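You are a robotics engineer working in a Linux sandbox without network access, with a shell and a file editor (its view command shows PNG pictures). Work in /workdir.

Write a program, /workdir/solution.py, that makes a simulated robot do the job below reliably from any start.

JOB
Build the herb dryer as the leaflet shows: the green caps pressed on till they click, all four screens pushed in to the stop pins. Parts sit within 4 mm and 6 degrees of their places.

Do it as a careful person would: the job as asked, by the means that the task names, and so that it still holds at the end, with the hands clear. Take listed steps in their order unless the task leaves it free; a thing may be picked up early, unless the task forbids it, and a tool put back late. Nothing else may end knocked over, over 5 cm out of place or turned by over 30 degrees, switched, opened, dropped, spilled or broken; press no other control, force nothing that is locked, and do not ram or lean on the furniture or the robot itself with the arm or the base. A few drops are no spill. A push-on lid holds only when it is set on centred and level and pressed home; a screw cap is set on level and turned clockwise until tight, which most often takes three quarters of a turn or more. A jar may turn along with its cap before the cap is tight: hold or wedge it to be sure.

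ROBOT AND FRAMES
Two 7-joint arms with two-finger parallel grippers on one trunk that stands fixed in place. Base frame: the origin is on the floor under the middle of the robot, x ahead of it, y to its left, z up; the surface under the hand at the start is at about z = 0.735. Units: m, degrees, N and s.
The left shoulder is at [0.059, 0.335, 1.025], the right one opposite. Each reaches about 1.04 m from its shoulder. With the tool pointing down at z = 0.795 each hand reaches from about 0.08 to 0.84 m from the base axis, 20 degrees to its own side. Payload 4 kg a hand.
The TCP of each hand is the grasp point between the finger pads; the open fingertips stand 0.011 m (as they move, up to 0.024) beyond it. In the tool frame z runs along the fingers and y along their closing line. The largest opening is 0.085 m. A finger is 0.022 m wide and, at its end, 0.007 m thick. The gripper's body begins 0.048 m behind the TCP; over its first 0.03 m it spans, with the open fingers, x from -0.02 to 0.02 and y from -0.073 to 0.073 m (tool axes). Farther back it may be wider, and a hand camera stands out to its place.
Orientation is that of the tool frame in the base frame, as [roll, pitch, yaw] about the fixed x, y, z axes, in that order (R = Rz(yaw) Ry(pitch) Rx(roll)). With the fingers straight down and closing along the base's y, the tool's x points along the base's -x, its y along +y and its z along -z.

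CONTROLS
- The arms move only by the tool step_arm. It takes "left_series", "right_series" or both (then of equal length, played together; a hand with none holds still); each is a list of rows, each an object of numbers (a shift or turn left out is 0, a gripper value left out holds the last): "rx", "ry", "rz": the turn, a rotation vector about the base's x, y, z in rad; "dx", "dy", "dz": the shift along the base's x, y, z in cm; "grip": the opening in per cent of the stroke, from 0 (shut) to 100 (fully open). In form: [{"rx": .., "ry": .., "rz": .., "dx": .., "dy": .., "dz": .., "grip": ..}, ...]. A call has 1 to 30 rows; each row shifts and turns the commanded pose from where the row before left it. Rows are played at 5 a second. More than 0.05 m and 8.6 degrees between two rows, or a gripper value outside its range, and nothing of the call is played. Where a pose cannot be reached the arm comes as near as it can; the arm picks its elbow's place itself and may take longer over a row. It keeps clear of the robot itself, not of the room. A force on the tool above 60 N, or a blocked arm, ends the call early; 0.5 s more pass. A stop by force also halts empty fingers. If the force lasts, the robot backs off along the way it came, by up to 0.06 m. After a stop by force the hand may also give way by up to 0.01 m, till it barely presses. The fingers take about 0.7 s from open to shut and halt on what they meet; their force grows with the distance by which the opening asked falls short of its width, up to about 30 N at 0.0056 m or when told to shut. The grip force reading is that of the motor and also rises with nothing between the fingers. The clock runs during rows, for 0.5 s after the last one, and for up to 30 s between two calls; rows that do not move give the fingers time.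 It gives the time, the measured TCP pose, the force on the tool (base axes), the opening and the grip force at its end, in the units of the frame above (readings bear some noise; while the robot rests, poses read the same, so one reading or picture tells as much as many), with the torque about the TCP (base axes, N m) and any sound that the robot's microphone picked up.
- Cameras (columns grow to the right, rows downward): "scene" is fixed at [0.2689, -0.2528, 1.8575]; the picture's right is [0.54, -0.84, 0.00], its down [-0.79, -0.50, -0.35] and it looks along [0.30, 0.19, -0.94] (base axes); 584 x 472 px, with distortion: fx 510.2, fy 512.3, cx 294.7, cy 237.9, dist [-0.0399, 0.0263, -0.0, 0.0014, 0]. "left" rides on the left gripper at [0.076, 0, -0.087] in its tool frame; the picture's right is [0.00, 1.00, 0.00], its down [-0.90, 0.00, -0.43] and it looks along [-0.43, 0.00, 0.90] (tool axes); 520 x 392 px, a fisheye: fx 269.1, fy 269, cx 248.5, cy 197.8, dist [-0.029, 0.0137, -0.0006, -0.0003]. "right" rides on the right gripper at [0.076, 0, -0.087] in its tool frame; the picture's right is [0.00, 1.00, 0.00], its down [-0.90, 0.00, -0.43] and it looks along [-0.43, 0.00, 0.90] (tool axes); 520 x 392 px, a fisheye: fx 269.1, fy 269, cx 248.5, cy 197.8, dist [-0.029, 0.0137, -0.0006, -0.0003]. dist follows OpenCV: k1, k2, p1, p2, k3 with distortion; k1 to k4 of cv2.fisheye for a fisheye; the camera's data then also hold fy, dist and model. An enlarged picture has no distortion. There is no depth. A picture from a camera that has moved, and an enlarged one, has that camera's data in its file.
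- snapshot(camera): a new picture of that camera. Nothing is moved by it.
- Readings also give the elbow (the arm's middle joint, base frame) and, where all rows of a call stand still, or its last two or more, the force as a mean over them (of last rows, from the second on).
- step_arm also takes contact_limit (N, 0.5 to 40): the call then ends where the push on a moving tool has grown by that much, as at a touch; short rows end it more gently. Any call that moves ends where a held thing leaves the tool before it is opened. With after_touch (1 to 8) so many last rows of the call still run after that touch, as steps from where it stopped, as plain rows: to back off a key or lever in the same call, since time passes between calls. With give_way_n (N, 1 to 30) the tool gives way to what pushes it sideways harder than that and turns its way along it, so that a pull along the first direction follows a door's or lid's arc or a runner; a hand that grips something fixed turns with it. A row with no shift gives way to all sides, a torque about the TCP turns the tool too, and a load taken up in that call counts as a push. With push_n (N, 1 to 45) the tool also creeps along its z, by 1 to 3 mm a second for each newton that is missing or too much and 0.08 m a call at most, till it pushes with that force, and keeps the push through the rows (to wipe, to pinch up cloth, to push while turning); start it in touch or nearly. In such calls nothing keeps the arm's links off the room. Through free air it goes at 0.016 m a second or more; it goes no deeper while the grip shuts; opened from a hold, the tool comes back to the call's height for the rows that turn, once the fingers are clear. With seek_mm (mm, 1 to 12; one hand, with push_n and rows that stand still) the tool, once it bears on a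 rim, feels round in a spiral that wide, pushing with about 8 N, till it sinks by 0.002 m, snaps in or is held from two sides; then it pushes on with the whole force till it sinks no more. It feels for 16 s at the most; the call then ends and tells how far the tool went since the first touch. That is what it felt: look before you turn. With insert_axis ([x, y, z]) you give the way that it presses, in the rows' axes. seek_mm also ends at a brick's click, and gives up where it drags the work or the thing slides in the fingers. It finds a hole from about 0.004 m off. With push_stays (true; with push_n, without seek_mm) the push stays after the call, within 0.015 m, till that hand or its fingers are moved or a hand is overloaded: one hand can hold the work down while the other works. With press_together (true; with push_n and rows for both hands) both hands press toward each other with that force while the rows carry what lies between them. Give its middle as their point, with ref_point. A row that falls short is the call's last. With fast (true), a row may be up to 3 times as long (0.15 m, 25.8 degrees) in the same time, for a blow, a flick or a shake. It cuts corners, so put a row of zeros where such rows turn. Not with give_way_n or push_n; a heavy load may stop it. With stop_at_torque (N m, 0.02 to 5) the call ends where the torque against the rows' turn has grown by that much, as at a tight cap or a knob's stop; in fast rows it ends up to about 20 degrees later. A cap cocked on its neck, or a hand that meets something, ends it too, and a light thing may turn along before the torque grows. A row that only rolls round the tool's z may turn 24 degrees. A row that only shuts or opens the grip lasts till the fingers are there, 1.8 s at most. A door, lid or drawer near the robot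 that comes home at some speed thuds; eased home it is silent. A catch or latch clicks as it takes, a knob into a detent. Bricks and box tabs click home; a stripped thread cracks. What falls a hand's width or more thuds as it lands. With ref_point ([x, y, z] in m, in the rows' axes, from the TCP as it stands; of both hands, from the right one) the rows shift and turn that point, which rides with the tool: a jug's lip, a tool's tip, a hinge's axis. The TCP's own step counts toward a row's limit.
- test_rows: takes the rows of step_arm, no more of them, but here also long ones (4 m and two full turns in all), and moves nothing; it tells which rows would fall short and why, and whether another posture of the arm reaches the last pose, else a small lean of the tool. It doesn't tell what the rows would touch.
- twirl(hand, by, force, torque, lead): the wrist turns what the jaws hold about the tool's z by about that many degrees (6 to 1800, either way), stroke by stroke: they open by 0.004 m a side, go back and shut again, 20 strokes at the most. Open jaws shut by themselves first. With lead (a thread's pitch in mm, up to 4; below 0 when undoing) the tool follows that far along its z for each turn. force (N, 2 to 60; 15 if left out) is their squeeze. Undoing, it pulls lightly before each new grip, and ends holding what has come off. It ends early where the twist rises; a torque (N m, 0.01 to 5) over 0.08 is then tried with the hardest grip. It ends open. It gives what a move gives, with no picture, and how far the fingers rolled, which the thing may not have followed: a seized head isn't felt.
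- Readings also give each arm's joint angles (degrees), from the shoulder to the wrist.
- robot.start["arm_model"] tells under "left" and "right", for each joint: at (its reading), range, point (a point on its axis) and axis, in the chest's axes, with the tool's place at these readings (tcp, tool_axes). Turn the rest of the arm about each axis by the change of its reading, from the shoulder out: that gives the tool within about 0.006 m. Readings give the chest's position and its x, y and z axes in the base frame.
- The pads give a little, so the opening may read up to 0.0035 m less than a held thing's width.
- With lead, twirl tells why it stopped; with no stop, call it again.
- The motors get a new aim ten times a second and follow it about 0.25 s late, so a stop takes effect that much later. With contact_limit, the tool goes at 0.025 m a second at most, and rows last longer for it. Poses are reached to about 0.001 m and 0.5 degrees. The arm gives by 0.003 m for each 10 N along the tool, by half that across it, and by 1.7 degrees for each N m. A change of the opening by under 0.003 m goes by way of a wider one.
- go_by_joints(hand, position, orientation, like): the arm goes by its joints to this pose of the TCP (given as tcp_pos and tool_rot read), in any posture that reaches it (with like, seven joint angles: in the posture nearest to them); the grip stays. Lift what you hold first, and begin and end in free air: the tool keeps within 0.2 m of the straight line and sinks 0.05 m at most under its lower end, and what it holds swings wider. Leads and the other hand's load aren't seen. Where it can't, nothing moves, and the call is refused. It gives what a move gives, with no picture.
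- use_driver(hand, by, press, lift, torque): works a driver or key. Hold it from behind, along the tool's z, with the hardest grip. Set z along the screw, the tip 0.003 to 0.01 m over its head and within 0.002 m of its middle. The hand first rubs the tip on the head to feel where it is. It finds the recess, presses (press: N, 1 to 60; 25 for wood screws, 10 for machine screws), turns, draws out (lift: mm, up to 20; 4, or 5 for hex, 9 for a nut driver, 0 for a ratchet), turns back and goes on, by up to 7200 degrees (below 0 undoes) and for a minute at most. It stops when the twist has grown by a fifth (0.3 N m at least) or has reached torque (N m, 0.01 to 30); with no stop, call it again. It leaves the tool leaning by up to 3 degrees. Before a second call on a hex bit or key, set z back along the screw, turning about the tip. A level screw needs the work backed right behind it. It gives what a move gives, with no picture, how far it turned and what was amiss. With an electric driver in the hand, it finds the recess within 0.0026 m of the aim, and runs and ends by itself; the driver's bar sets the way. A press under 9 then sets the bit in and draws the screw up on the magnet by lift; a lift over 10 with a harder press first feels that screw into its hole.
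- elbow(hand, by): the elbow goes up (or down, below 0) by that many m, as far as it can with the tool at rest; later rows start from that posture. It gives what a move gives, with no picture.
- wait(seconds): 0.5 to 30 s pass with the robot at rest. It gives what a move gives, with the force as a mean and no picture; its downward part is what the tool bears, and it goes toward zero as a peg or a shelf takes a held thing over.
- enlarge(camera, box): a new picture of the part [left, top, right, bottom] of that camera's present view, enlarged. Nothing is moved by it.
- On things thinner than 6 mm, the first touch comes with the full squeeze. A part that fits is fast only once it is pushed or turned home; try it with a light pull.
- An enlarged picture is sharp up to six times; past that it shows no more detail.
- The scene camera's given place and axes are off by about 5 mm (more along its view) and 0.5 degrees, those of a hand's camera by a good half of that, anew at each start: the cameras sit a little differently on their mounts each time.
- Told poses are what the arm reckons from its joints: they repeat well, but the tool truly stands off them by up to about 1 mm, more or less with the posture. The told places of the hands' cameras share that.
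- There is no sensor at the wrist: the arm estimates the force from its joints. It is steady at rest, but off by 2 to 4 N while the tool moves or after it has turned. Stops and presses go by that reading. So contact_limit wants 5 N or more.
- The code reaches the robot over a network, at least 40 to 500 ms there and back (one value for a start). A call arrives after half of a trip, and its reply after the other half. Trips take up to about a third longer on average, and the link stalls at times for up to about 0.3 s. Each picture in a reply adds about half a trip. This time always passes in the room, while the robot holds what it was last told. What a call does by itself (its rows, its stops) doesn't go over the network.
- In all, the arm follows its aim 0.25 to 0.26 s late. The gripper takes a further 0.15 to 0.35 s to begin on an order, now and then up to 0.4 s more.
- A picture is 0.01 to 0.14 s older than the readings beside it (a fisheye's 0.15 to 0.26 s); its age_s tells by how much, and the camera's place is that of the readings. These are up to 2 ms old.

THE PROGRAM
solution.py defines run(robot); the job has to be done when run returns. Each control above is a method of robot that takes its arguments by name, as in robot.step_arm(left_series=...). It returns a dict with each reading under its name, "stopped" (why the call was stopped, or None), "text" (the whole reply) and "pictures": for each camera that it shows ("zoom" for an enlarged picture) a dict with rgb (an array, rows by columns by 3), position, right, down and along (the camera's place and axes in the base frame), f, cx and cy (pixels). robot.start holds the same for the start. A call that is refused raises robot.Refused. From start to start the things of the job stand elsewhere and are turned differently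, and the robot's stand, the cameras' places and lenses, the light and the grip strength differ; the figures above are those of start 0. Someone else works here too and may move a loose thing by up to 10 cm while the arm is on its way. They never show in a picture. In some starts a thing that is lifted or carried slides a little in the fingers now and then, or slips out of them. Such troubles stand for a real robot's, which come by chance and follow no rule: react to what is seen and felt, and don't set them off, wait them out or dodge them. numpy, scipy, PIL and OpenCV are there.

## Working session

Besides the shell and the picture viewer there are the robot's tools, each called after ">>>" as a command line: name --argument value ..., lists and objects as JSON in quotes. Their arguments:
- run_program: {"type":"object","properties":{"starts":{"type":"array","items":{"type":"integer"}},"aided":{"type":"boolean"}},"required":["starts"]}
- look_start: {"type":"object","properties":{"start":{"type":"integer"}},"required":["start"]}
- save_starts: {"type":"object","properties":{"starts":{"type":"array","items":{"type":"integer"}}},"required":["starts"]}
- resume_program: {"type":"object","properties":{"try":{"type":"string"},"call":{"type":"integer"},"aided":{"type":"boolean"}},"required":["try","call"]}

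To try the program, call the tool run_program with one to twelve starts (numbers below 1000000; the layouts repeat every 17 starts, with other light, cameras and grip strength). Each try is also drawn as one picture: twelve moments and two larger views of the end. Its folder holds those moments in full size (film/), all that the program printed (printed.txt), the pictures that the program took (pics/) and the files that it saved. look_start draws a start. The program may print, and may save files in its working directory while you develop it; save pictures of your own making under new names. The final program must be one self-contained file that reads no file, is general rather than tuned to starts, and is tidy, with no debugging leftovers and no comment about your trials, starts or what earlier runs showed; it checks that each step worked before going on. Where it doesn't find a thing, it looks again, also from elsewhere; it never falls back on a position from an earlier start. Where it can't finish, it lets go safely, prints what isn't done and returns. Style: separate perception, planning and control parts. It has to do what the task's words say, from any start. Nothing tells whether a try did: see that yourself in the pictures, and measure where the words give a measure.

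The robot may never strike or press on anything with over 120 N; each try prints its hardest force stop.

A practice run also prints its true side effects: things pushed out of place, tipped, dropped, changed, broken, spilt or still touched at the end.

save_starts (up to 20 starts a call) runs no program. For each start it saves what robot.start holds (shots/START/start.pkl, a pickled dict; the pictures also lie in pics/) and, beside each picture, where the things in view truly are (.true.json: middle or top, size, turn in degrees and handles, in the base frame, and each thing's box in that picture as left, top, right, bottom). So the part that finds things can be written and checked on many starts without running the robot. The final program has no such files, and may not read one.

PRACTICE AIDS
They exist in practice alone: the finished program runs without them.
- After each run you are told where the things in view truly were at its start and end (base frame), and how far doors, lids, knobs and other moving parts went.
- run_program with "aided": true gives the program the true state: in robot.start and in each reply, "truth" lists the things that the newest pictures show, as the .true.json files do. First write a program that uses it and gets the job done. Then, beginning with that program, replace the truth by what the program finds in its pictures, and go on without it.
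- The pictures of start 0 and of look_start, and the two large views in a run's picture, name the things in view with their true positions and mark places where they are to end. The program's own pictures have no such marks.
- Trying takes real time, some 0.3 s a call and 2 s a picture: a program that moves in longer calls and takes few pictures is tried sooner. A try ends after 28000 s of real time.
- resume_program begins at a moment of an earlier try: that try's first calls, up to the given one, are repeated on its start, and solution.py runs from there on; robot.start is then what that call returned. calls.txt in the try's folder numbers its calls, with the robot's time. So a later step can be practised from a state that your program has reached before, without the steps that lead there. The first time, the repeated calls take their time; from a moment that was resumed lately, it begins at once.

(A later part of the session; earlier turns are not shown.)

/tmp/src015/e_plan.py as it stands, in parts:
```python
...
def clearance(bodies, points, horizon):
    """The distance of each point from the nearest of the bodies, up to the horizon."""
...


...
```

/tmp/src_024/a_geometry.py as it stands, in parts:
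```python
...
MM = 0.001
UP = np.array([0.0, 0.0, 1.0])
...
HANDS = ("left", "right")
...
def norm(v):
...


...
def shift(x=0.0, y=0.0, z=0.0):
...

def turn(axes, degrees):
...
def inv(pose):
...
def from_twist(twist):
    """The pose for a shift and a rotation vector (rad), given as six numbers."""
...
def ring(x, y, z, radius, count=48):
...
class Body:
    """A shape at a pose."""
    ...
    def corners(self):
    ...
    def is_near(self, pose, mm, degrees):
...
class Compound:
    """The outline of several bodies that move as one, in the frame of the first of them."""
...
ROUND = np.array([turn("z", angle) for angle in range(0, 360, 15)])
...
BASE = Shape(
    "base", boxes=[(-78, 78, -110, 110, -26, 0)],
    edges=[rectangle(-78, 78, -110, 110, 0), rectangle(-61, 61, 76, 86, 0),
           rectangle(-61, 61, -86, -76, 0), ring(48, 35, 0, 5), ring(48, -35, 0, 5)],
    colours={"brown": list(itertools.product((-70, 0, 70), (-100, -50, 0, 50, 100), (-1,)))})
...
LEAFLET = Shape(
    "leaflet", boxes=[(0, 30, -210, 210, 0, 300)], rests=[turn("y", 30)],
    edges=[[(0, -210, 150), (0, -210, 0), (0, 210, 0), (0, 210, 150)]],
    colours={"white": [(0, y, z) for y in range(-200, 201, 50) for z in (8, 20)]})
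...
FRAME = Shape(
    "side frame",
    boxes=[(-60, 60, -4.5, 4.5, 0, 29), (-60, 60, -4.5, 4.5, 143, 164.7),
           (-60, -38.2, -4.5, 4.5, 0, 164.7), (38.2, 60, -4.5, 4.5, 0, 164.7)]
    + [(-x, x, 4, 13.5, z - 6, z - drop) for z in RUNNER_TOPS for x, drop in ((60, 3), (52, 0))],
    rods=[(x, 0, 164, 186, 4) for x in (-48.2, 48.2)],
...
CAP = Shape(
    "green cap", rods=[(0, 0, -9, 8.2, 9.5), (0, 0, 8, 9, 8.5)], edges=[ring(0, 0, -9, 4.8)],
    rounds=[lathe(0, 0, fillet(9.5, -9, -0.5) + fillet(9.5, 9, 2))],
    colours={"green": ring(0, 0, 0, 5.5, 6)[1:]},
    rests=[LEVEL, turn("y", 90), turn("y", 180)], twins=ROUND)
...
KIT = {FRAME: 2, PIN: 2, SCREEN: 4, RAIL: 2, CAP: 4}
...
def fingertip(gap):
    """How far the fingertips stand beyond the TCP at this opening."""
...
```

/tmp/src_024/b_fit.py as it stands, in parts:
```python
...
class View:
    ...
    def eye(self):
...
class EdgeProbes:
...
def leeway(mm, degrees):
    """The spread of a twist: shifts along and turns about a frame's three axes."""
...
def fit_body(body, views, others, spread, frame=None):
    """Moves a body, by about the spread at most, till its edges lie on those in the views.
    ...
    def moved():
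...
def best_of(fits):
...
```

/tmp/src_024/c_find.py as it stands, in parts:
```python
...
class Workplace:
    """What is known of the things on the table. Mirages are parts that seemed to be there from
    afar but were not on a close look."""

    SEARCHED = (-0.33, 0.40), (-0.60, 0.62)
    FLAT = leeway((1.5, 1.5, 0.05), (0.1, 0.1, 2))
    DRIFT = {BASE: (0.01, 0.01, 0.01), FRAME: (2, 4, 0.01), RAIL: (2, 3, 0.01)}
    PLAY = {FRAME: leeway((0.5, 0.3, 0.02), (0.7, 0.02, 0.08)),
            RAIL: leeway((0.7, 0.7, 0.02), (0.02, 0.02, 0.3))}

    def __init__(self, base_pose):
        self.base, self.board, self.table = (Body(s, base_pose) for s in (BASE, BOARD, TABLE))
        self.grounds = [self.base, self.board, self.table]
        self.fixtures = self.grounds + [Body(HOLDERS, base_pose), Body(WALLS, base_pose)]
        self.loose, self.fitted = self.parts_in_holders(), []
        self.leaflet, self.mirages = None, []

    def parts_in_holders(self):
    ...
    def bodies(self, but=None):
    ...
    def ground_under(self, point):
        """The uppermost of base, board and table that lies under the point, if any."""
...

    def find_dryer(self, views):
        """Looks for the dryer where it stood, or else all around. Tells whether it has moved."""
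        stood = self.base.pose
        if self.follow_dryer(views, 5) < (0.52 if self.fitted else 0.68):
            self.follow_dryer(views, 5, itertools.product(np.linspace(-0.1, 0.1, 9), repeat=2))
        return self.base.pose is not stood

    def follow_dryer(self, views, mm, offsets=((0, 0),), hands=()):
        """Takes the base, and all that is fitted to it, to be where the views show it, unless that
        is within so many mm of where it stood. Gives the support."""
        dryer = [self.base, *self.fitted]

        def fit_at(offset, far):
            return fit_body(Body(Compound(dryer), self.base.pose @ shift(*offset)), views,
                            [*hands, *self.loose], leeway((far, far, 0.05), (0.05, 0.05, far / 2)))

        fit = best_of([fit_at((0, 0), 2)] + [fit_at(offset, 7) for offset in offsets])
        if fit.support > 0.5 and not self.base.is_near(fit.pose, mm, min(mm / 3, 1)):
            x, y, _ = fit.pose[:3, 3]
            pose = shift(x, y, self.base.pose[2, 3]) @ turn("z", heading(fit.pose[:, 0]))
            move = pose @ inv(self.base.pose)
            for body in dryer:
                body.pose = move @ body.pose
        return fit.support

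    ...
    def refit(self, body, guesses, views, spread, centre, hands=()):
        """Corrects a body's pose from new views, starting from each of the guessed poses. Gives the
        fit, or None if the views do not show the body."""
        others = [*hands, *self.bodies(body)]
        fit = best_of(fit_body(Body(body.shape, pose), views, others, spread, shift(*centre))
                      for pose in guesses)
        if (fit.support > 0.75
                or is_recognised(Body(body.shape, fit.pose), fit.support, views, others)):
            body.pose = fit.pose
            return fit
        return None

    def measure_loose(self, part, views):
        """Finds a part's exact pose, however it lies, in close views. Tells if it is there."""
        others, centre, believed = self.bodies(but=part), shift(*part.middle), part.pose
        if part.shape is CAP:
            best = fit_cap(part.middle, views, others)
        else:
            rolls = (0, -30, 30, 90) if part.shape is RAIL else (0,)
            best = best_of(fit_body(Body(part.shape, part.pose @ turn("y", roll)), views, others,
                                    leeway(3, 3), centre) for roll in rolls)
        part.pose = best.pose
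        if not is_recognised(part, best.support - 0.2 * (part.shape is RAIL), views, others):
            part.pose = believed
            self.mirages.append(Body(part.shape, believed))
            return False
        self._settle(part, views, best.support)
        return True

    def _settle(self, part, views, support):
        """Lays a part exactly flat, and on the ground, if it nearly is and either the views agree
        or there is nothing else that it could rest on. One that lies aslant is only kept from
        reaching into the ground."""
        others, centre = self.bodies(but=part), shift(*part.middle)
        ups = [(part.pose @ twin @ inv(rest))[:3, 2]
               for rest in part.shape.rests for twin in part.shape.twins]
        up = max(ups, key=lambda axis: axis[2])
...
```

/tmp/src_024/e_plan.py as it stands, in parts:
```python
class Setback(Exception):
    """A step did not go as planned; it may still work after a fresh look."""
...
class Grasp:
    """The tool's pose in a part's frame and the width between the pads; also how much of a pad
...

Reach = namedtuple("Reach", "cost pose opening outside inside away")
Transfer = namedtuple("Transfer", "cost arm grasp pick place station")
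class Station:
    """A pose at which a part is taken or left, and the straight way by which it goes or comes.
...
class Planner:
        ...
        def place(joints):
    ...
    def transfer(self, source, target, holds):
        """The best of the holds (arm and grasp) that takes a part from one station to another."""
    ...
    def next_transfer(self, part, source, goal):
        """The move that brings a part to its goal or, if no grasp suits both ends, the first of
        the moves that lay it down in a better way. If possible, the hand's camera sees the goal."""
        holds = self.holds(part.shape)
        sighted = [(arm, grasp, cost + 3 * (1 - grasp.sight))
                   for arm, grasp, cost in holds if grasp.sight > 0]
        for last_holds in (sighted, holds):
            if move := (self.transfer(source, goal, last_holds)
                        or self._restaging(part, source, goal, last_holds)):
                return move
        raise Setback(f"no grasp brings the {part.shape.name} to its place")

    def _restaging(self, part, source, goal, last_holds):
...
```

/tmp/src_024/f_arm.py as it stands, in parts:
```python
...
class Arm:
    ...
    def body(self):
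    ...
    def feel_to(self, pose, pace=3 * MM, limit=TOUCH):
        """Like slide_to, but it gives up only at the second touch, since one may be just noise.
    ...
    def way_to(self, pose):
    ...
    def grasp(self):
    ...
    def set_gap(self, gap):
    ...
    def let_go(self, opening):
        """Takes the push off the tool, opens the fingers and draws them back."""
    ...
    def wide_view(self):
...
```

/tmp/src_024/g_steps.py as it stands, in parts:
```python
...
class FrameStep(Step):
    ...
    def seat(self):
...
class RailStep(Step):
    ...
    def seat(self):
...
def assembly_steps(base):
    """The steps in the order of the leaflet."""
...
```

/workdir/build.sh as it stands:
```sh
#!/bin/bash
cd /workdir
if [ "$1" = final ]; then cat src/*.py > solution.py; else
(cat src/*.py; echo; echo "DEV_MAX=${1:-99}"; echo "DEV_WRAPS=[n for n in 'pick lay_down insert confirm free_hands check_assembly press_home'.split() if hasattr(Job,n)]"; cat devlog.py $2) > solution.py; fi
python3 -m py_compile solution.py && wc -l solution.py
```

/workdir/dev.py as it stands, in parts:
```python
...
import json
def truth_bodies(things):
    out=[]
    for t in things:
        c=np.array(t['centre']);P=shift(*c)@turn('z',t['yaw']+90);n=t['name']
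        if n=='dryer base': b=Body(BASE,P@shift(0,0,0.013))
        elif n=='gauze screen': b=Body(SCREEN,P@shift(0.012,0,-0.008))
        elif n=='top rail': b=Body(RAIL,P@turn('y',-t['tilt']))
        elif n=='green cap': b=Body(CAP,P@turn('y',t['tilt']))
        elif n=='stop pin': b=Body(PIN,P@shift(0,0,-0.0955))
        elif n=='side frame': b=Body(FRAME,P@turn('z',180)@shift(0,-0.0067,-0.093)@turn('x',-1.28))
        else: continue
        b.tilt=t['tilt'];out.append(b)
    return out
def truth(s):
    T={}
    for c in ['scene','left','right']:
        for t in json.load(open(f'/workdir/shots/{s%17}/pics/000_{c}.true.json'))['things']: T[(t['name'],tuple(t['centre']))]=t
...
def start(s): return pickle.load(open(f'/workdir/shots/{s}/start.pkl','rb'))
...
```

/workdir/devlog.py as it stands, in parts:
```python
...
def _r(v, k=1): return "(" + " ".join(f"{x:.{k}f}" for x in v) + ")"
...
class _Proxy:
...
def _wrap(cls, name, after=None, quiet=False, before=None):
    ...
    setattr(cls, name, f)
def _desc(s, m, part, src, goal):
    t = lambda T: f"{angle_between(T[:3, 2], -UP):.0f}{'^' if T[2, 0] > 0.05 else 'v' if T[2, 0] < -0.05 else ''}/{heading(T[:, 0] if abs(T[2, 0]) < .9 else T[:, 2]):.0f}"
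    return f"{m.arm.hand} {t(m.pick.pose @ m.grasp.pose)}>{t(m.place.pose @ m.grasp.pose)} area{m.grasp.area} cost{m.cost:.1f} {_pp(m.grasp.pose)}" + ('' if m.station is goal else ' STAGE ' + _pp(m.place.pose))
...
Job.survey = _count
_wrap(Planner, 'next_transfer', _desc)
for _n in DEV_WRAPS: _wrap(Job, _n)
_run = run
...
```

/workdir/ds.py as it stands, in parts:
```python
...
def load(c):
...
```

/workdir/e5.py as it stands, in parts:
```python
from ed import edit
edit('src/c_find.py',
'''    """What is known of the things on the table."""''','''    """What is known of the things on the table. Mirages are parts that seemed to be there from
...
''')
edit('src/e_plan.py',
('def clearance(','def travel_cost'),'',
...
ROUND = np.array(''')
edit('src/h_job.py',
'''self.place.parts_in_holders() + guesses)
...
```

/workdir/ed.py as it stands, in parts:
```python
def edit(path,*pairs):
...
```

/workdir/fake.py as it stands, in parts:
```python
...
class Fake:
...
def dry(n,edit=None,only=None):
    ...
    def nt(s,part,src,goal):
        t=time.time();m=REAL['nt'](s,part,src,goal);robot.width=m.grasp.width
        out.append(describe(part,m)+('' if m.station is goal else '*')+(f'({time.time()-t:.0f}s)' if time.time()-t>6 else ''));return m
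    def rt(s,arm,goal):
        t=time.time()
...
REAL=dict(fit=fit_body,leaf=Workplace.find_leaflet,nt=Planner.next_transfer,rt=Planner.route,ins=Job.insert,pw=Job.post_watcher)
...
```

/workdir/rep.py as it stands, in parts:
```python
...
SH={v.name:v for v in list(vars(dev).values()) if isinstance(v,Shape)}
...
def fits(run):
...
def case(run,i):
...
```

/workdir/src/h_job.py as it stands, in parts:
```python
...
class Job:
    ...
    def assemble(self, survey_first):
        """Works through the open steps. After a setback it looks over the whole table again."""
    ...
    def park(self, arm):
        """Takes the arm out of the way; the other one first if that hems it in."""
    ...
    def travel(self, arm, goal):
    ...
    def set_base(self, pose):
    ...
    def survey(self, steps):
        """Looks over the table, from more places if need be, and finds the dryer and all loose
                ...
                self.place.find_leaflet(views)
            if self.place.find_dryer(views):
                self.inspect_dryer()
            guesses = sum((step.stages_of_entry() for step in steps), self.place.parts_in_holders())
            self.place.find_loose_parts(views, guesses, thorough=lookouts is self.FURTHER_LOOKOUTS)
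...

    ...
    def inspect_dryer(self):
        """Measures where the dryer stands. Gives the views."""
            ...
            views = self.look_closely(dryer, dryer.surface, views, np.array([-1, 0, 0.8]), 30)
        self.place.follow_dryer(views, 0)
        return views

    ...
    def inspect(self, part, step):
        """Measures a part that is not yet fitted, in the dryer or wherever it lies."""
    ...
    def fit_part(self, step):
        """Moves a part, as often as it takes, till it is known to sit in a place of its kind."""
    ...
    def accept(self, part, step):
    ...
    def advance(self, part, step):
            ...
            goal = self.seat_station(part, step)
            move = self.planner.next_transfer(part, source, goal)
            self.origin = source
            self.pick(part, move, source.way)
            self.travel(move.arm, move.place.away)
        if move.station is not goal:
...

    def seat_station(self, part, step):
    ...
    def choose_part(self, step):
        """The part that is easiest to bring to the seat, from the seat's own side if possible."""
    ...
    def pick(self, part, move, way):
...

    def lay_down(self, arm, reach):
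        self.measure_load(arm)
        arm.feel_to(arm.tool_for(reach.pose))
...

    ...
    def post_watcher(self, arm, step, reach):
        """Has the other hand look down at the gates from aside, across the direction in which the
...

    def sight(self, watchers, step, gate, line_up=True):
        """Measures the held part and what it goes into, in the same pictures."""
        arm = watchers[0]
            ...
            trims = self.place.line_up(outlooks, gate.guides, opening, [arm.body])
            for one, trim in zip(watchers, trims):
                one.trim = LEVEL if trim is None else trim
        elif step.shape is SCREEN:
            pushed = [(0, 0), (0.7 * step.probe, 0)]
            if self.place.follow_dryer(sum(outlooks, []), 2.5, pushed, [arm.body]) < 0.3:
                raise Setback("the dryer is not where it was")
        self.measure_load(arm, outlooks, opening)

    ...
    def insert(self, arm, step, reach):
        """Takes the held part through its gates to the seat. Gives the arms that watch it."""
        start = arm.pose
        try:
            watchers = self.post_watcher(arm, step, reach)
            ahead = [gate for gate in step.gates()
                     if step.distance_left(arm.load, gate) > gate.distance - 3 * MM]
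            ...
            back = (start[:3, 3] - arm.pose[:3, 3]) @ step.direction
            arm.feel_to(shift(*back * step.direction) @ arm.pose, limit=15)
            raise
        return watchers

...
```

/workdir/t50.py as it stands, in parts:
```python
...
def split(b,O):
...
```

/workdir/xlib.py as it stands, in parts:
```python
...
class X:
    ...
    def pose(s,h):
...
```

```bash
cd /workdir && cat > t59.py <<'EOF'
from rep import *
import re
rng=np.random.default_rng(0)
def surveys(run):
    L=open(f'runs/{run}/log.txt').read().split('\n');F=fits(run)
    for k,l in enumerate(L):
        if 'FIND_DRYER ->' in l:
            i=int(next(m[1] for x in L[k:] if (m:=re.search(r'fit #(\d+)',x))))
            r,b,V,O=case(run,i);base=[o for o in O if o.shape is BASE][0]
            yield base.pose,[o for o in O if o.shape in KIT],[Body(SH[n],p) for n,p in F[i-1]['others'] if n in SH and SH[n] in KIT],V
if __name__=='__main__':
  for run in sys.argv[1:]:
    for P,fitted,loose,V in surveys(run):
        for v in V:
            if abs(v.eye[1]-P[1,3])>0.25: continue
            w=Workplace(P);w.fitted=fitted;w.loose=loose;C=Compound([w.base]+fitted);out=[];t0=time.time()
            offs=[(0,0),(.015,0),(-.02,0),(.03,0),(-.045,0),(0,.015),(0,-.022),(0,.03),(0,-.04),(.03,.03)]
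            for o in offs:
                f=best_of(fit_body(Body(C,P@shift(*o)),[v],loose,leeway((far,far,.05),(.05,.05,far/2))) for far in (2,7))
                out.append(f"{f.support:.2f}"+('*' if norm(f.pose[:3,3]-P[:3,3])<0.004 else ' '))
            print(run,len(fitted),*out,f'{(time.time()-t0)/20:.2f}s',flush=True)
EOF
(OMP_NUM_THREADS=1 timeout 100 python3 t59.py 024_start65 024_start69 023_start53 > /tmp/a1.txt 2>&1 &) ; OMP_NUM_THREADS=1 timeout 100 python3 t59.py 024_start71 024_start72 023_start56 > /tmp/a2.txt 2>&1; cat /tmp/a1.txt /tmp/a2.txt
```

```text
024_start65 0 0.95* 0.95* 0.95* 0.56  0.50  0.95* 0.95* 0.52  0.58  0.27  0.23s
024_start65 0 0.87* 0.88* 0.88* 0.58  0.50  0.88* 0.88* 0.44  0.47  0.26  0.19s
024_start65 3 0.73* 0.73* 0.73* 0.35  0.42  0.73* 0.73* 0.48  0.42  0.25  0.25s
024_start65 3 0.75* 0.74* 0.74* 0.44  0.31  0.74* 0.74* 0.41  0.33  0.31  0.24s
024_start69 0 0.87* 0.87* 0.87* 0.67  0.52  0.87* 0.87* 0.44  0.51  0.39  0.14s
024_start69 0 0.94* 0.94* 0.93* 0.59  0.51  0.94* 0.93* 0.50  0.45  0.29  0.15s
024_start69 12 0.70* 0.70* 0.70* 0.31  0.31  0.70* 0.70* 0.44  0.39  0.21  0.29s
024_start69 12 0.68* 0.68* 0.69* 0.34  0.29  0.68* 0.68* 0.41  0.30  0.33  0.27s
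Traceback (most recent call last):
  File "/workdir/t59.py", line 13, in <module>
    for P,fitted,loose,V in surveys(run):
                            ~~~~~~~^^^^^
  File "/workdir/t59.py", line 9, in surveys
    r,b,V,O=case(run,i);base=[o for o in O if o.shape is BASE][0]
            ~~~~^^^^^^^
  File "/workdir/rep.py", line 24, in case
    r=fits(run)[i];return r,Body(SH[r['shape']],r['out']),views_of(run,r),[Body(SH[n] if n!='gripper' else gripper(abs(min(r['views'],key=lambda v:np.abs(v[3]-p).sum())[4])),p) for n,p in r['others'] if n!='wall']
                                 ~~^^^^^^^^^^^^
KeyError: 'compound'
024_start71 0 0.95* 0.95* 0.95* 0.62  0.50  0.95* 0.95* 0.47  0.59  0.24  0.20s
024_start71 0 0.89* 0.89* 0.90* 0.61  0.52  0.89* 0.90* 0.52  0.49  0.34  0.20s
024_start71 7 0.73* 0.72* 0.73* 0.33  0.30  0.72* 0.72* 0.43  0.33  0.25  0.32s
024_start71 7 0.73* 0.73* 0.73* 0.37  0.25  0.73* 0.74* 0.41  0.39  0.19  0.30s
024_start71 11 0.69* 0.69* 0.69* 0.27  0.30  0.69* 0.69* 0.42  0.33  0.25  0.26s
024_start71 11 0.68* 0.68* 0.68* 0.32  0.28  0.67* 0.68* 0.39  0.33  0.26  0.28s
024_start72 0 0.97* 0.97* 0.97* 0.56  0.59  0.97* 0.97* 0.49  0.49  0.27  0.14s
024_start72 0 0.88* 0.88* 0.88* 0.60  0.45  0.88* 0.88* 0.48  0.46  0.33  0.15s
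024_start72 11 0.71* 0.70* 0.71* 0.30  0.29  0.71* 0.70* 0.43  0.30  0.26  0.25s
024_start72 11 0.70* 0.70* 0.70* 0.29  0.27  0.70* 0.70* 0.41  0.34  0.24  0.34s
023_start56 0 0.94* 0.93* 0.94* 0.57  0.49  0.94* 0.94* 0.47  0.44  0.26  0.21s
023_start56 0 0.88* 0.88* 0.88* 0.60  0.51  0.88* 0.88* 0.47  0.49  0.34  0.23s
023_start56 4 0.77* 0.76* 0.76* 0.33  0.28  0.76* 0.76* 0.49  0.43  0.23  0.32s
023_start56 4 0.72* 0.72* 0.72* 0.33  0.25  0.72* 0.72* 0.45  0.35  0.27  0.25s
023_start56 7 0.71* 0.71* 0.71* 0.32  0.28  0.72* 0.71* 0.44  0.32  0.22  0.25s
023_start56 7 0.74* 0.74* 0.74* 0.31  0.27  0.73* 0.73* 0.43  0.35  0.25  0.27s
```

```bash
cd /workdir && rm -rf /tmp/src_025 && cp -r src /tmp/src_025 && python3 - <<'EOF'
from ed import edit
edit('src/c_find.py',
'''        self.leaflet, self.mirages = None, []
''','''        self.leaflet, self.mirages, self.dryer_moved = None, [], False
''',
'''    afar but were not on a close look."""''',
'''    afar but were not on a close look. A dryer that was moved has yet to be measured closely."""''',
'''    def find_dryer(self, views):
        """Looks for the dryer where it stood, or else all around. Tells whether it has moved."""
        stood = self.base.pose
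        if self.follow_dryer(views, 5) < (0.52 if self.fitted else 0.68):
            self.follow_dryer(views, 5, itertools.product(np.linspace(-0.1, 0.1, 9), repeat=2))
        return self.base.pose is not stood

    def follow_dryer(self, views, mm, offsets=((0, 0),), hands=()):
        """Takes the base, and all that is fitted to it, to be where the views show it, unless that
        is within so many mm of where it stood. Gives the support."""
''','''    def find_dryer(self, views, slack, hands=()):
        """Looks for the dryer where it stood, or else all around."""
        stood, around = self.base.pose, itertools.product(np.linspace(-0.1, 0.1, 9), repeat=2)
        if self.follow_dryer(views, slack, hands) < (0.53 if len(self.fitted) > 1 else 0.7):
            self.follow_dryer(views, slack, hands, around)
        self.dryer_moved |= self.base.pose is not stood

    def follow_dryer(self, views, slack, hands=(), offsets=((0, 0),)):
        """Takes the base, and all that is fitted to it, to be where the views show it, unless that
        is within the slack (mm, degrees) of where it stood. Gives the support."""
''',
'not self.base.is_near(fit.pose, mm, min(mm / 3, 1))','not self.base.is_near(fit.pose, *slack)')
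edit('src/e_plan.py',
'''Reach = namedtuple(''','''def drags(part):
    """The ways to set the shut fingers upright on the top of a part as it lies."""
    surface, down = part.surface, turn("y", 180) @ shift(z=-fingertip(0))
    spots = surface[surface[:, 2] > surface[:, 2].max() - MM]
    return [Grasp(part.shape, inv(part.pose) @ shift(*spot) @ yaw @ down, 0.0,
                  60 * norm(spot - part.middle))
            for spot in spots[::len(spots) // 20 + 1] for yaw in ROUND[::2]]


Reach = namedtuple(''',
'''        the moves that lay it down in a better way. If possible, the hand's camera sees the goal."""''',
'''        the moves that lay it down in a better way; else None. If possible, the hand's camera sees
        the goal."""''',
'''        raise Setback(f"no grasp brings the {part.shape.name} to its place")
''','''        return None

    def drag(self, part):
        """The move by which the shut fingers draw a flat part farthest into the open, or None."""
        surface, ground = part.surface, self.place.ground_under(part.middle)
        if np.ptp(surface[:, 2]) > 0.03:
            return None
        others = [body for body in self.place.bodies(but=part)
                  if body.corners[:, 2].max() > surface[:, 2].min() + 2 * MM and body is not ground]

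        def room(way):
            return clearance(others, surface + way, 0.05)

        ways = [length * direction for length in (0.02, 0.035, 0.05)
                for direction in ring(0, 0, 0, 1, 12)[1:]
                if self.place.ground_under(part.middle + (length + 0.03) * direction) is ground]
        least = min(room(0).min(), 4 * MM) - MM
        ways = [way for way in ways if room(way).mean() > room(0).mean() + 2 * MM
                and all(room(share * way).min() > least for share in (0.1, 0.4, 0.7, 1))]
        holds = [(arm, grasp, grasp.cost) for grasp in drags(part) for arm in self.arms]
        for way in sorted(ways, key=lambda way: -room(way).mean())[:4]:
            station = Station(self, part, part.pose, way)
            if move := self.transfer(station, station, holds):
                return move
        return None
''')
edit('src/h_job.py',
'''            if self.place.find_dryer(views):
                self.inspect_dryer()
''','''            self.place.find_dryer(views, (5, 1))
            if self.place.dryer_moved:
                self.inspect_dryer()
''',
'''        self.place.follow_dryer(views, 0)
''','''        self.place.follow_dryer(views, (0, 0))
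        self.place.dryer_moved = False
''',
'''            move = self.planner.next_transfer(part, source, goal)
''','''            move = self.planner.next_transfer(part, source, goal)
            if move is None:
                return self.drag_out(part)
''',
'''    def lay_down(self, arm, reach):
''','''    def drag_out(self, part):
        """Draws a part that no grasp gets at into the open, with the shut fingers pressed on it."""
        move = self.planner.drag(part)
        if move is None:
            raise Setback(f"no grasp brings the {part.shape.name} to its place")
        arm, way = move.arm, shift(*move.station.way)
        tool = shift(z=-3 * MM) @ move.pick.pose @ move.grasp.pose
        self.park(arm.other)
        arm.set_gap(0)
        self.travel(arm, move.pick.outside)
        arm.feel_to(tool, limit=15)
        before = arm.pose
        if arm.way_to(tool) < 6 * MM:
            arm.feel_to(way @ tool, pace=4 * MM, limit=15)
        part.pose = shift(*(arm.pose - before)[:2, 3]) @ part.pose
        arm.let_go(0)

    def lay_down(self, arm, reach):
''',
'''    def sight(self, watchers, step, gate, line_up=True):
''','''    def check_dryer(self, watchers):
        self.place.find_dryer([watchers[-1].wide_view()], (8, 2.5), [watchers[0].body])
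        if self.place.dryer_moved:
            raise Setback("the dryer is not where it was")

    def sight(self, watchers, step, gate, line_up=True):
''',
'''            for one, trim in zip(watchers, trims):
''','''            if all(trim is None for trim in trims):
                raise Setback("the dryer does not show clearly")
            for one, trim in zip(watchers, trims):
''',
'''            if self.place.follow_dryer(sum(outlooks, []), 2.5, pushed, [arm.body]) < 0.3:
                raise Setback("the dryer is not where it was")
''','''            if self.place.follow_dryer(sum(outlooks, []), (2.5, 0.85), [arm.body], pushed) < 0.3:
                raise Setback("the dryer does not show clearly")
''',
'''        start = arm.pose
        try:
            watchers = self.post_watcher(arm, step, reach)
''','''        start, watchers = arm.pose, self.post_watcher(arm, step, reach)
        self.check_dryer(watchers)
        try:
''',
'''            arm.feel_to(shift(*back * step.direction) @ arm.pose, limit=15)
''','''            arm.feel_to(shift(*back * step.direction) @ arm.pose, limit=15)
            self.check_dryer(watchers)
''')
edit('devlog.py','''def _desc(s, m, part, src, goal):
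''','''def _desc(s, m, part, src=None, goal=None):
    if m is None: return 'None'
''',"_wrap(Planner, 'next_transfer', _desc)","_wrap(Planner, 'next_transfer', _desc)\n_wrap(Planner, 'drag', lambda s, m, p: _desc(s, m, p) + (_r(m.station.way * 1000) if m else ''))")
edit('build.sh','pick lay_down','pick drag_out check_dryer lay_down')
edit('fake.py',"m=REAL['nt'](s,part,src,goal);robot.width=m.grasp.width","m=REAL['nt'](s,part,src,goal)\n        if m is None: robot.width=0;out.append(f'DRAG({time.time()-t:.0f}s)');return m\n        robot.width=m.grasp.width")
EOF
cat > t60.py <<'EOF'
"""parts moved by up to 10 cm (pushed till they touch something): can they be fitted? kinematic only"""
from fake import *
def trial(n,idx,rng,fixed=None):
    Bs=truth(n);robot=Fake(n);job=Job(robot);job.set_base(Bs[0].pose);w=job.place
    try: leaf=pickle.load(open(f'/tmp/leaf{n}.pkl','rb'))
    except Exception: leaf=None
    w.leaflet=None if leaf is None else Body(LEAFLET,leaf);w.loose=Bs[1:];job.steps=assembly_steps(w.base)
    for st in job.steps[:idx]:
        p=job.choose_part(st);p.pose=st.seat();job.accept(p,st)
    st=job.steps[idx];p=job.choose_part(st)
    if fixed is not None: p.pose=fixed
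    else:
        a=rng.uniform(0,2*np.pi);d=rng.uniform(0.03,0.1);u=np.array([np.cos(a),np.sin(a),0])*0.002
        O=[b for b in w.bodies(p) if b.corners[:,2].max()>p.surface[:,2].min()+0.003];g=w.ground_under(p.middle)
        for k in range(int(d/0.002)):
            if clearance(O,p.surface+u,0.01).min()<0.0005 or w.ground_under(p.middle+8*u) is not g: break
            p.pose=shift(*u)@p.pose
    for arm in job.arms: job.park(arm)
    out=[f"{n} {st.name} {np.round((p.middle-w.base.pose[:3,3])[:2]*1000)}"]
    for k in range(5):
        t=time.time();src=Station(job.planner,p,p.pose,UP*0.045);goal=job.seat_station(p,st);m=job.planner.next_transfer(p,src,goal)
        if m is None:
            t1=time.time();b=p.middle
            try: job.drag_out(p);out.append(f'drag{np.round((p.middle-b)[:2]*1000)} {t1-t:.0f}+{time.time()-t1:.0f}s')
            except Setback as e: out.append(f'FAIL {e}');break
        elif m.station is goal: out.append('ok');break
        else: p.pose=m.place.pose;out.append('stage')
    else: out.append('FAIL loop')
    print(*out,flush=True)
if __name__=='__main__':
    seed=int(sys.argv[1]);rng=np.random.default_rng(seed)
    if seed==0:
        trial(12,2,rng,shift(.472,.038,.75)@turn('z',-1));trial(12,3,rng,shift(.472,.038,.75)@turn('z',-1));trial(12,3,rng,shift(.4825,.0,.75))
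    while 1: trial(int(rng.integers(17)),int(rng.choice(eval(sys.argv[2]))),rng)
EOF
ls /tmp/leaf*.pkl | wc -l; (OMP_NUM_THREADS=1 timeout 110 python3 t60.py 0 "[2,3]" > /tmp/a1.txt 2>&1 &) ; OMP_NUM_THREADS=1 timeout 110 python3 t60.py 1 "[2,3]" > /tmp/a2.txt 2>&1; cat /tmp/a1.txt /tmp/a2.txt
```

```text
17
12 rear rail [-99.  22.] drag[-30. -18.] 6+3s ok
12 front rail [-99.  22.] drag[-43. -25.] 5+3s ok
12 front rail [-88. -16.] drag[-50.   0.] 6+4s ok
14 front rail [-179.   32.] ok
1 rear rail [-103.  -41.] ok
8 front rail [-233.  -60.] ok
9 front rail [-132.  -41.] ok
6 front rail [-97.  17.] drag[-43. -25.] 5+3s ok
14 rear rail [-89. -36.] drag[-30.  17.] 4+3s ok
1 rear rail [-147.   14.] drag[ 30. -17.] 4+4s ok
0 rear rail [-138.  -33.] ok
4 front rail [-199.   21.] ok
13 front rail [-204.   -9.] ok
14 front rail [-198.   19.] ok
9 front rail [-191.  -25.] ok
7 rear rail [-89. -26.] drag[-30.  18.] 4+4s ok
9 rear rail [116. -80.] ok
12 front rail [-202.  -12.] ok
5 front rail [-169.   40.] ok
0 rear rail [-104.  -28.] drag[-17.  30.] 4+4s ok
8 front rail [-224.  -40.] drag[-10.  17.] 6+4s ok
13 front rail [-204.   15.] ok
4 front rail [-197.   14.] ok
1 rear rail [-119.  -40.] ok
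13 rear rail [-110.  -41.] ok
2 rear rail [-139.   40.] ok
15 rear rail [-123.   40.] ok
1 rear rail [-154.    3.] drag[35.  0.] 5+3s ok
12 front rail [-208.  -70.] ok
15 rear rail [-94.  41.] ok
7 front rail [-129.   41.] ok
7 front rail [-199.  -21.] ok
7 rear rail [-153.   -6.] drag[35. -0.] 4+3s ok
6 rear rail [-153.  -40.] ok
3 front rail [-209.   -3.] ok
9 front rail [-196.  -21.] ok
0 rear rail [-107.  -27.] ok
12 front rail [-176.   43.] ok
6 rear rail [-90.  17.] drag[-30. -18.] 4+3s ok
11 front rail [-224.  105.] drag[-10.  17.] 5+3s ok
10 rear rail [-103.    5.] ok
4 front rail [-150.  -41.] ok
7 rear rail [-153.  -40.] ok
16 front rail [-146.   41.] ok
5 front rail [-196.   11.] ok
15 rear rail [-141.  -41.] ok
16 front rail [-128.  -41.] ok
4 rear rail [-109.  -31.] ok
14 front rail [-96.  33.] drag[-43. -25.] 6+3s ok
7 rear rail [-154.   34.] ok
0 front rail [-155.   41.] ok
8 rear rail [-123.   40.] ok
10 rear rail [-197.  -39.] ok
0 front rail [-201.  -38.] ok
```

```bash
cd /workdir && cat > x_stop.py <<'EOF'
_fp = Job.fit_part
def _fit_part(s, step):
    if step.shape is CAP: raise RuntimeError('rails done')
    _fp(s, step)
Job.fit_part = _fit_part
_run2 = run
def run(robot):
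    _run2(robot); raise RuntimeError('development run')
EOF
./build.sh 6 x_stop.py; (OMP_NUM_THREADS=1 nice -n 19 timeout 600 python3 t60.py 2 "[10,11,12,13]" > /tmp/a1.txt 2>&1 &) ; (OMP_NUM_THREADS=1 nice -n 19 timeout 600 python3 t60.py 3 "[4,5,6,7]" > /tmp/a2.txt 2>&1 &)
```

```text
2691 solution.py
```

>>> run_program --starts '[80,81]' --aided true

```text
start 80: the program crashed; ended at 548 s after 314 calls; force stops 0; side effects: none; picture: runs/027_start80/film.png
truly, at the start (base frame, m): side frame middle [0.581, 0.349, 0.837], turned -90.0 degrees; top rail middle [0.451, 0.016, 0.75], turned -90.0 degrees; stop pin middle [0.467, 0.357, 0.839], turned -90.0 degrees; side frame middle [0.581, -0.317, 0.837], turned 90.0 degrees; top rail middle [0.372, -0.001, 0.75], turned -110.0 degrees; stop pin middle [0.465, -0.325, 0.839], turned -90.0 degrees; gauze screen middle [0.434, 0.231, 0.752], turned -90.0 degrees; gauze screen middle [0.434, -0.199, 0.752], turned -90.0 degrees; gauze screen middle [0.588, 0.231, 0.752], turned -90.0 degrees; gauze screen middle [0.588, -0.199, 0.752], turned -90.0 degrees; green cap middle [0.392, 0.462, 0.744], turned 77.0 degrees; green cap middle [0.524, -0.451, 0.744], turned 80.0 degrees; green cap middle [0.344, 0.123, 0.744], turned 23.0 degrees; green cap middle [0.529, -0.498, 0.744], turned -20.0 degrees; dryer base middle [0.571, 0.016, 0.757], turned -90.0 degrees; dryer work board middle [0.511, 0.016, 0.762], turned -90.0 degrees
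truly, at the end (base frame, m): side frame middle [0.571, 0.092, 0.845], turned -90.0 degrees; top rail middle [0.62, 0.016, 0.923], turned -90.0 degrees; stop pin middle [0.467, 0.357, 0.839], turned -90.0 degrees; side frame middle [0.571, -0.06, 0.845], turned 90.0 degrees; top rail middle [0.524, 0.016, 0.923], turned -90.0 degrees; stop pin middle [0.465, -0.325, 0.839], turned -90.0 degrees; gauze screen middle [0.434, 0.231, 0.752], turned -90.0 degrees; gauze screen middle [0.434, -0.199, 0.752], turned -90.0 degrees; gauze screen middle [0.588, 0.231, 0.752], turned -90.0 degrees; gauze screen middle [0.588, -0.199, 0.752], turned -90.0 degrees; green cap middle [0.524, -0.451, 0.744], turned 80.0 degrees; green cap middle [0.344, 0.123, 0.744], turned 23.0 degrees; green cap middle [0.529, -0.498, 0.744], turned -20.0 degrees; dryer base middle [0.571, 0.016, 0.757], turned -90.0 degrees; dryer work board middle [0.511, 0.016, 0.762], turned -90.0 degrees; dryer leaflet middle [0.836, -0.005, 0.868], turned -74.0 degrees
r('rails done')
                          ^^^^^^^^^^^^^^^^^^^^^^^^^^^^^^^^
RuntimeError: rails done

calls 314 clock 548 real 1141 cpu 200
Traceback (most recent call last):
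  File "solution.py", line 2691, in run
    _run2(robot); raise RuntimeError('development run')
                  ^^^^^^^^^^^^^^^^^^^^^^^^^^^^^^^^^^^^^
RuntimeError: development run

start 81: the program crashed; ended at 708 s after 370 calls; force stops 0; side effects: none; picture: runs/027_start81/film.png
truly, at the start (base frame, m): side frame middle [0.531, 0.399, 0.837], turned -90.0 degrees; top rail middle [0.401, 0.066, 0.75], turned -90.0 degrees; stop pin middle [0.417, 0.407, 0.839], turned -90.0 degrees; side frame middle [0.531, -0.268, 0.837], turned 90.0 degrees; top rail middle [0.322, 0.068, 0.75], turned -93.0 degrees; stop pin middle [0.415, -0.275, 0.839], turned -90.0 degrees; gauze screen middle [0.384, 0.281, 0.752], turned -90.0 degrees; gauze screen middle [0.384, -0.149, 0.752], turned -90.0 degrees; gauze screen middle [0.538, 0.281, 0.752], turned -90.0 degrees; gauze screen middle [0.538, -0.149, 0.752], turned -90.0 degrees; green cap middle [0.336, 0.462, 0.753], turned -175.0 degrees; green cap middle [0.313, -0.399, 0.744], turned 37.0 degrees; green cap middle [0.585, 0.525, 0.744], turned -135.0 degrees; green cap middle [0.629, -0.307, 0.746], turned -141.0 degrees; dryer work board middle [0.461, 0.066, 0.762], turned -90.0 degrees; dryer base middle [0.521, 0.066, 0.757], turned -90.0 degrees
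truly, at the end (base frame, m): side frame middle [0.521, 0.142, 0.845], turned -90.0 degrees; top rail middle [0.569, 0.066, 0.923], turned 90.0 degrees; stop pin middle [0.417, 0.407, 0.839], turned -90.0 degrees; side frame middle [0.521, -0.01, 0.845], turned 90.0 degrees; top rail middle [0.473, 0.065, 0.923], turned -91.0 degrees; stop pin middle [0.415, -0.275, 0.839], turned -90.0 degrees; gauze screen middle [0.384, 0.281, 0.752], turned -90.0 degrees; gauze screen middle [0.384, -0.149, 0.752], turned -90.0 degrees; gauze screen middle [0.538, 0.281, 0.752], turned -90.0 degrees; gauze screen middle [0.538, -0.149, 0.752], turned -90.0 degrees; green cap middle [0.336, 0.462, 0.753], turned -175.0 degrees; green cap middle [0.313, -0.399, 0.744], turned 37.0 degrees; green cap middle [0.585, 0.525, 0.744], turned -135.0 degrees; green cap middle [0.629, -0.307, 0.746], turned -141.0 degrees; dryer base middle [0.521, 0.066, 0.757], turned -90.0 degrees; dryer work board middle [0.461, 0.066, 0.762], turned -90.0 degrees
r('rails done')
                          ^^^^^^^^^^^^^^^^^^^^^^^^^^^^^^^^
RuntimeError: rails done

calls 370 clock 708 real 1342 cpu 234
Traceback (most recent call last):
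  File "solution.py", line 2691, in run
    _run2(robot); raise RuntimeError('development run')
                  ^^^^^^^^^^^^^^^^^^^^^^^^^^^^^^^^^^^^^
RuntimeError: development run
```

```bash
cd /workdir; grep -c . /tmp/a1.txt /tmp/a2.txt; grep -h -E "drag|FAIL|Error" /tmp/a1.txt /tmp/a2.txt; for n in 80 81; do echo; grep -E "=====|SETBACK|NEXT_TRANSFER ->|DRAG ->|FOLLOW_DRYER ->|PASS_GATE ->" runs/027_start$n/log.txt | cut -c1-170; done; sed -n '/DRAG_OUT/,/INSPECT ->/p' runs/027_start80/log.txt | grep -E "  > |truth top|INSPECT ->" | cut -c1-170
```

```text
/tmp/a1.txt:105
/tmp/a2.txt:129
7 left cap of the rear rail [103. 134.] FAIL no grasp brings the green cap to its place
1 left cap of the rear rail [-39. 365.] drag[-30.  17.] 7+9s ok
7 left cap of the rear rail [101.  91.] FAIL no grasp brings the green cap to its place
9 left cap of the rear rail [ 14. 366.] drag[30. 17.] 11+16s ok
0 left cap of the rear rail [-81. 345.] FAIL no grasp brings the green cap to its place
11 left cap of the rear rail [112. 281.] drag[25. 43.] 8+45s ok

[50 93s] FOLLOW_DRYER -> 0.83 (570.2 16.1 768.9)(0.0 0.0 -0.1)
[50 93s] FIT_PART ===== right side frame
[59 138s] NEXT_TRANSFER -> right 1/-0>0/-0 area462 cost4.5 (-0.0 0.0 164.1)(180.0 0.0 0.0)
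[78 173s] FOLLOW_DRYER -> 0.98 (570.2 16.1 768.9)(0.0 0.0 -0.1)
[96 195s] PASS_GATE -> True
[106 210s] FIT_PART ===== left side frame
[114 228s] NEXT_TRANSFER -> left 1/-0>0/-0 area462 cost4.1 (-0.0 0.0 164.1)(180.0 0.0 180.0)
[131 258s] FOLLOW_DRYER -> 0.79 (570.2 16.1 768.9)(0.0 0.0 -0.1)
[152 286s] PASS_GATE -> True
[162 300s] FIT_PART ===== rear rail
[171 319s] NEXT_TRANSFER -> left 0/-90>0/-90 area210 cost7.6 (-0.0 20.0 19.6)(180.0 0.0 -90.0)
[188 354s] FOLLOW_DRYER -> 0.68 (570.2 16.1 768.9)(0.0 0.0 -0.1)
[209 384s] PASS_GATE -> True
[231 417s] PASS_GATE -> True
[240 431s] FIT_PART ===== front rail
[249 449s] NEXT_TRANSFER -> left 0/-110>0/-90 area210 cost5.0 (-0.0 20.0 19.6)(180.0 0.0 -90.0)
[269 486s] FOLLOW_DRYER -> 0.64 (570.2 16.1 768.9)(0.0 0.0 -0.1)
[290 515s] PASS_GATE -> True
[305 534s] PASS_GATE -> True

[67 164s] FOLLOW_DRYER -> 0.81 (521.2 65.6 769.6)(-0.0 0.0 -0.1)
[90 234s] FOLLOW_DRYER -> 0.87 (521.2 65.6 769.6)(-0.0 0.0 -0.1)
[90 234s] FIT_PART ===== right side frame
[97 273s] NEXT_TRANSFER -> right 15v/-180>15v/180 area357 cost5.5 (-5.8 0.0 171.6)(180.0 15.0 180.0)
[117 312s] FOLLOW_DRYER -> 0.95 (521.2 65.6 769.6)(-0.0 0.0 -0.1)
[135 333s] PASS_GATE -> True
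[144 347s] FIT_PART ===== left side frame
[152 362s] NEXT_TRANSFER -> left 15v/180>15v/180 area473 cost9.5 (3.7 -0.0 163.7)(180.0 15.0 0.0)
[175 420s] FOLLOW_DRYER -> 0.79 (521.2 65.6 769.6)(-0.0 0.0 -0.1)
[193 443s] PASS_GATE -> True
[202 456s] FIT_PART ===== rear rail
[213 481s] NEXT_TRANSFER -> left 0/-90>0/-90 area168 cost6.3 (-0.0 -0.0 22.1)(180.0 0.0 -90.0) STAGE (391.2 65.8 749.6)(-0.0 0.0 -0.1)
[238 525s] NEXT_TRANSFER -> left 30v/-90>30v/90 area119 cost13.9 (0.0 97.5 21.6)(180.0 30.0 90.0)
[257 562s] FOLLOW_DRYER -> 0.77 (521.2 65.6 769.6)(-0.0 0.0 -0.1)
[276 581s] PASS_GATE -> True
[291 594s] PASS_GATE -> True
[300 605s] FIT_PART ===== front rail
[308 622s] NEXT_TRANSFER -> left 15v/-93>15v/-90 area168 cost7.4 (0.0 25.7 21.4)(180.0 15.0 90.0)
[325 654s] FOLLOW_DRYER -> 0.71 (521.2 65.6 769.6)(-0.0 0.0 -0.1)
[346 679s] PASS_GATE -> True
[361 697s] PASS_GATE -> True
```

```bash
cd /workdir && grep -h "CALIBRATE ->" runs/027_start8[01]/log.txt; python3 - <<'EOF'
import re
cal={}
for n in (80,81):
    cal[n]=[[float(x) for x in re.findall(r'-?\d+\.\d+',l.split('->')[1])] for l in open(f'runs/027_start{n}/log.txt') if 'CALIBRATE ->' in l]
src=open('dev.py').read();tb=src[src.index('def truth_bodies'):src.index('def truth(s)')]
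open('x_two.py','w').write(f"_CAL={cal}\n"+tb+'''
def run(robot):
    for h in HANDS: robot.start['pictures'][h]['tag'] = '000_' + h
    Bs = truth_bodies({(t['name'], tuple(t['centre'])): t for t in robot.start['truth']}.values())
    n = 80 if [b for b in Bs if b.shape is BASE][0].pose[0, 3] > 0.55 else 81
    robot = _Proxy(robot); job = Job(robot); C = np.array(_CAL[n])
    job.set_base(shift(*C[:, 6:9].mean(0) * MM) @ turn('z', C[:, 11].mean()))
    for arm, c in zip(job.arms, C):
        arm.mount = from_twist(np.r_[c[:3] * MM, np.radians(c[3:6])]); arm.bias = shift(*job.place.base.pose[:3, 3] - c[6:9] * MM)
    w = job.place; job.steps = assembly_steps(w.base)
    if n == 80:
        job.survey(job.steps[:1])
        for st in job.steps[:2]:
            p = job.choose_part(st); w.fixtures.append(Body(FRAME, p.pose)); p.pose = st.seat(); job.accept(p, st)
        st = job.steps[2]; rail = job.choose_part(st)
        real = job.planner.drag
        def shove(part):
            station = Station(job.planner, part, part.pose, np.array([0.031, 0.015, 0]))
            return job.planner.transfer(station, station, [(a, g, g.cost) for g in drags(part) for a in job.arms])
        job.planner.drag = shove; job.inspect(rail, st); job.drag_out(rail); job.planner.drag = real
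        def stop(*a): raise RuntimeError('picked the rail')
        job.leave_part = stop
        job.fit_part(st)
    else:
        real = job.seat_station
        def displaced(part, step):
            job.seat_station = real; w.base.pose = w.base.pose @ shift(-0.04, 0.05) @ turn('z', 4)
            return real(part, step)
        job.seat_station = displaced; job.steps = job.steps[:1]
        job.assemble(True)
    raise RuntimeError('experiment over')
''')
EOF
./build.sh 6 x_two.py
```

```text
[16 30s] CALIBRATE -> left mount (2.6 -3.3 6.6)(-0.2 0.2 0.2) base (569.6 16.3 769.6)(0.0 -0.0 -0.1)
[33 61s] CALIBRATE -> right mount (3.6 -3.8 0.1)(-0.3 -0.3 0.1) base (570.8 16.0 768.2)(0.0 0.0 -0.1)
[31 87s] CALIBRATE -> left mount (2.7 3.3 8.0)(0.1 0.1 0.3) base (520.3 65.4 769.8)(-0.0 0.0 -0.0)
[48 123s] CALIBRATE -> right mount (2.1 -0.3 1.3)(-0.2 -0.4 -0.2) base (522.1 65.8 769.5)(-0.0 0.0 -0.1)
2728 solution.py
```

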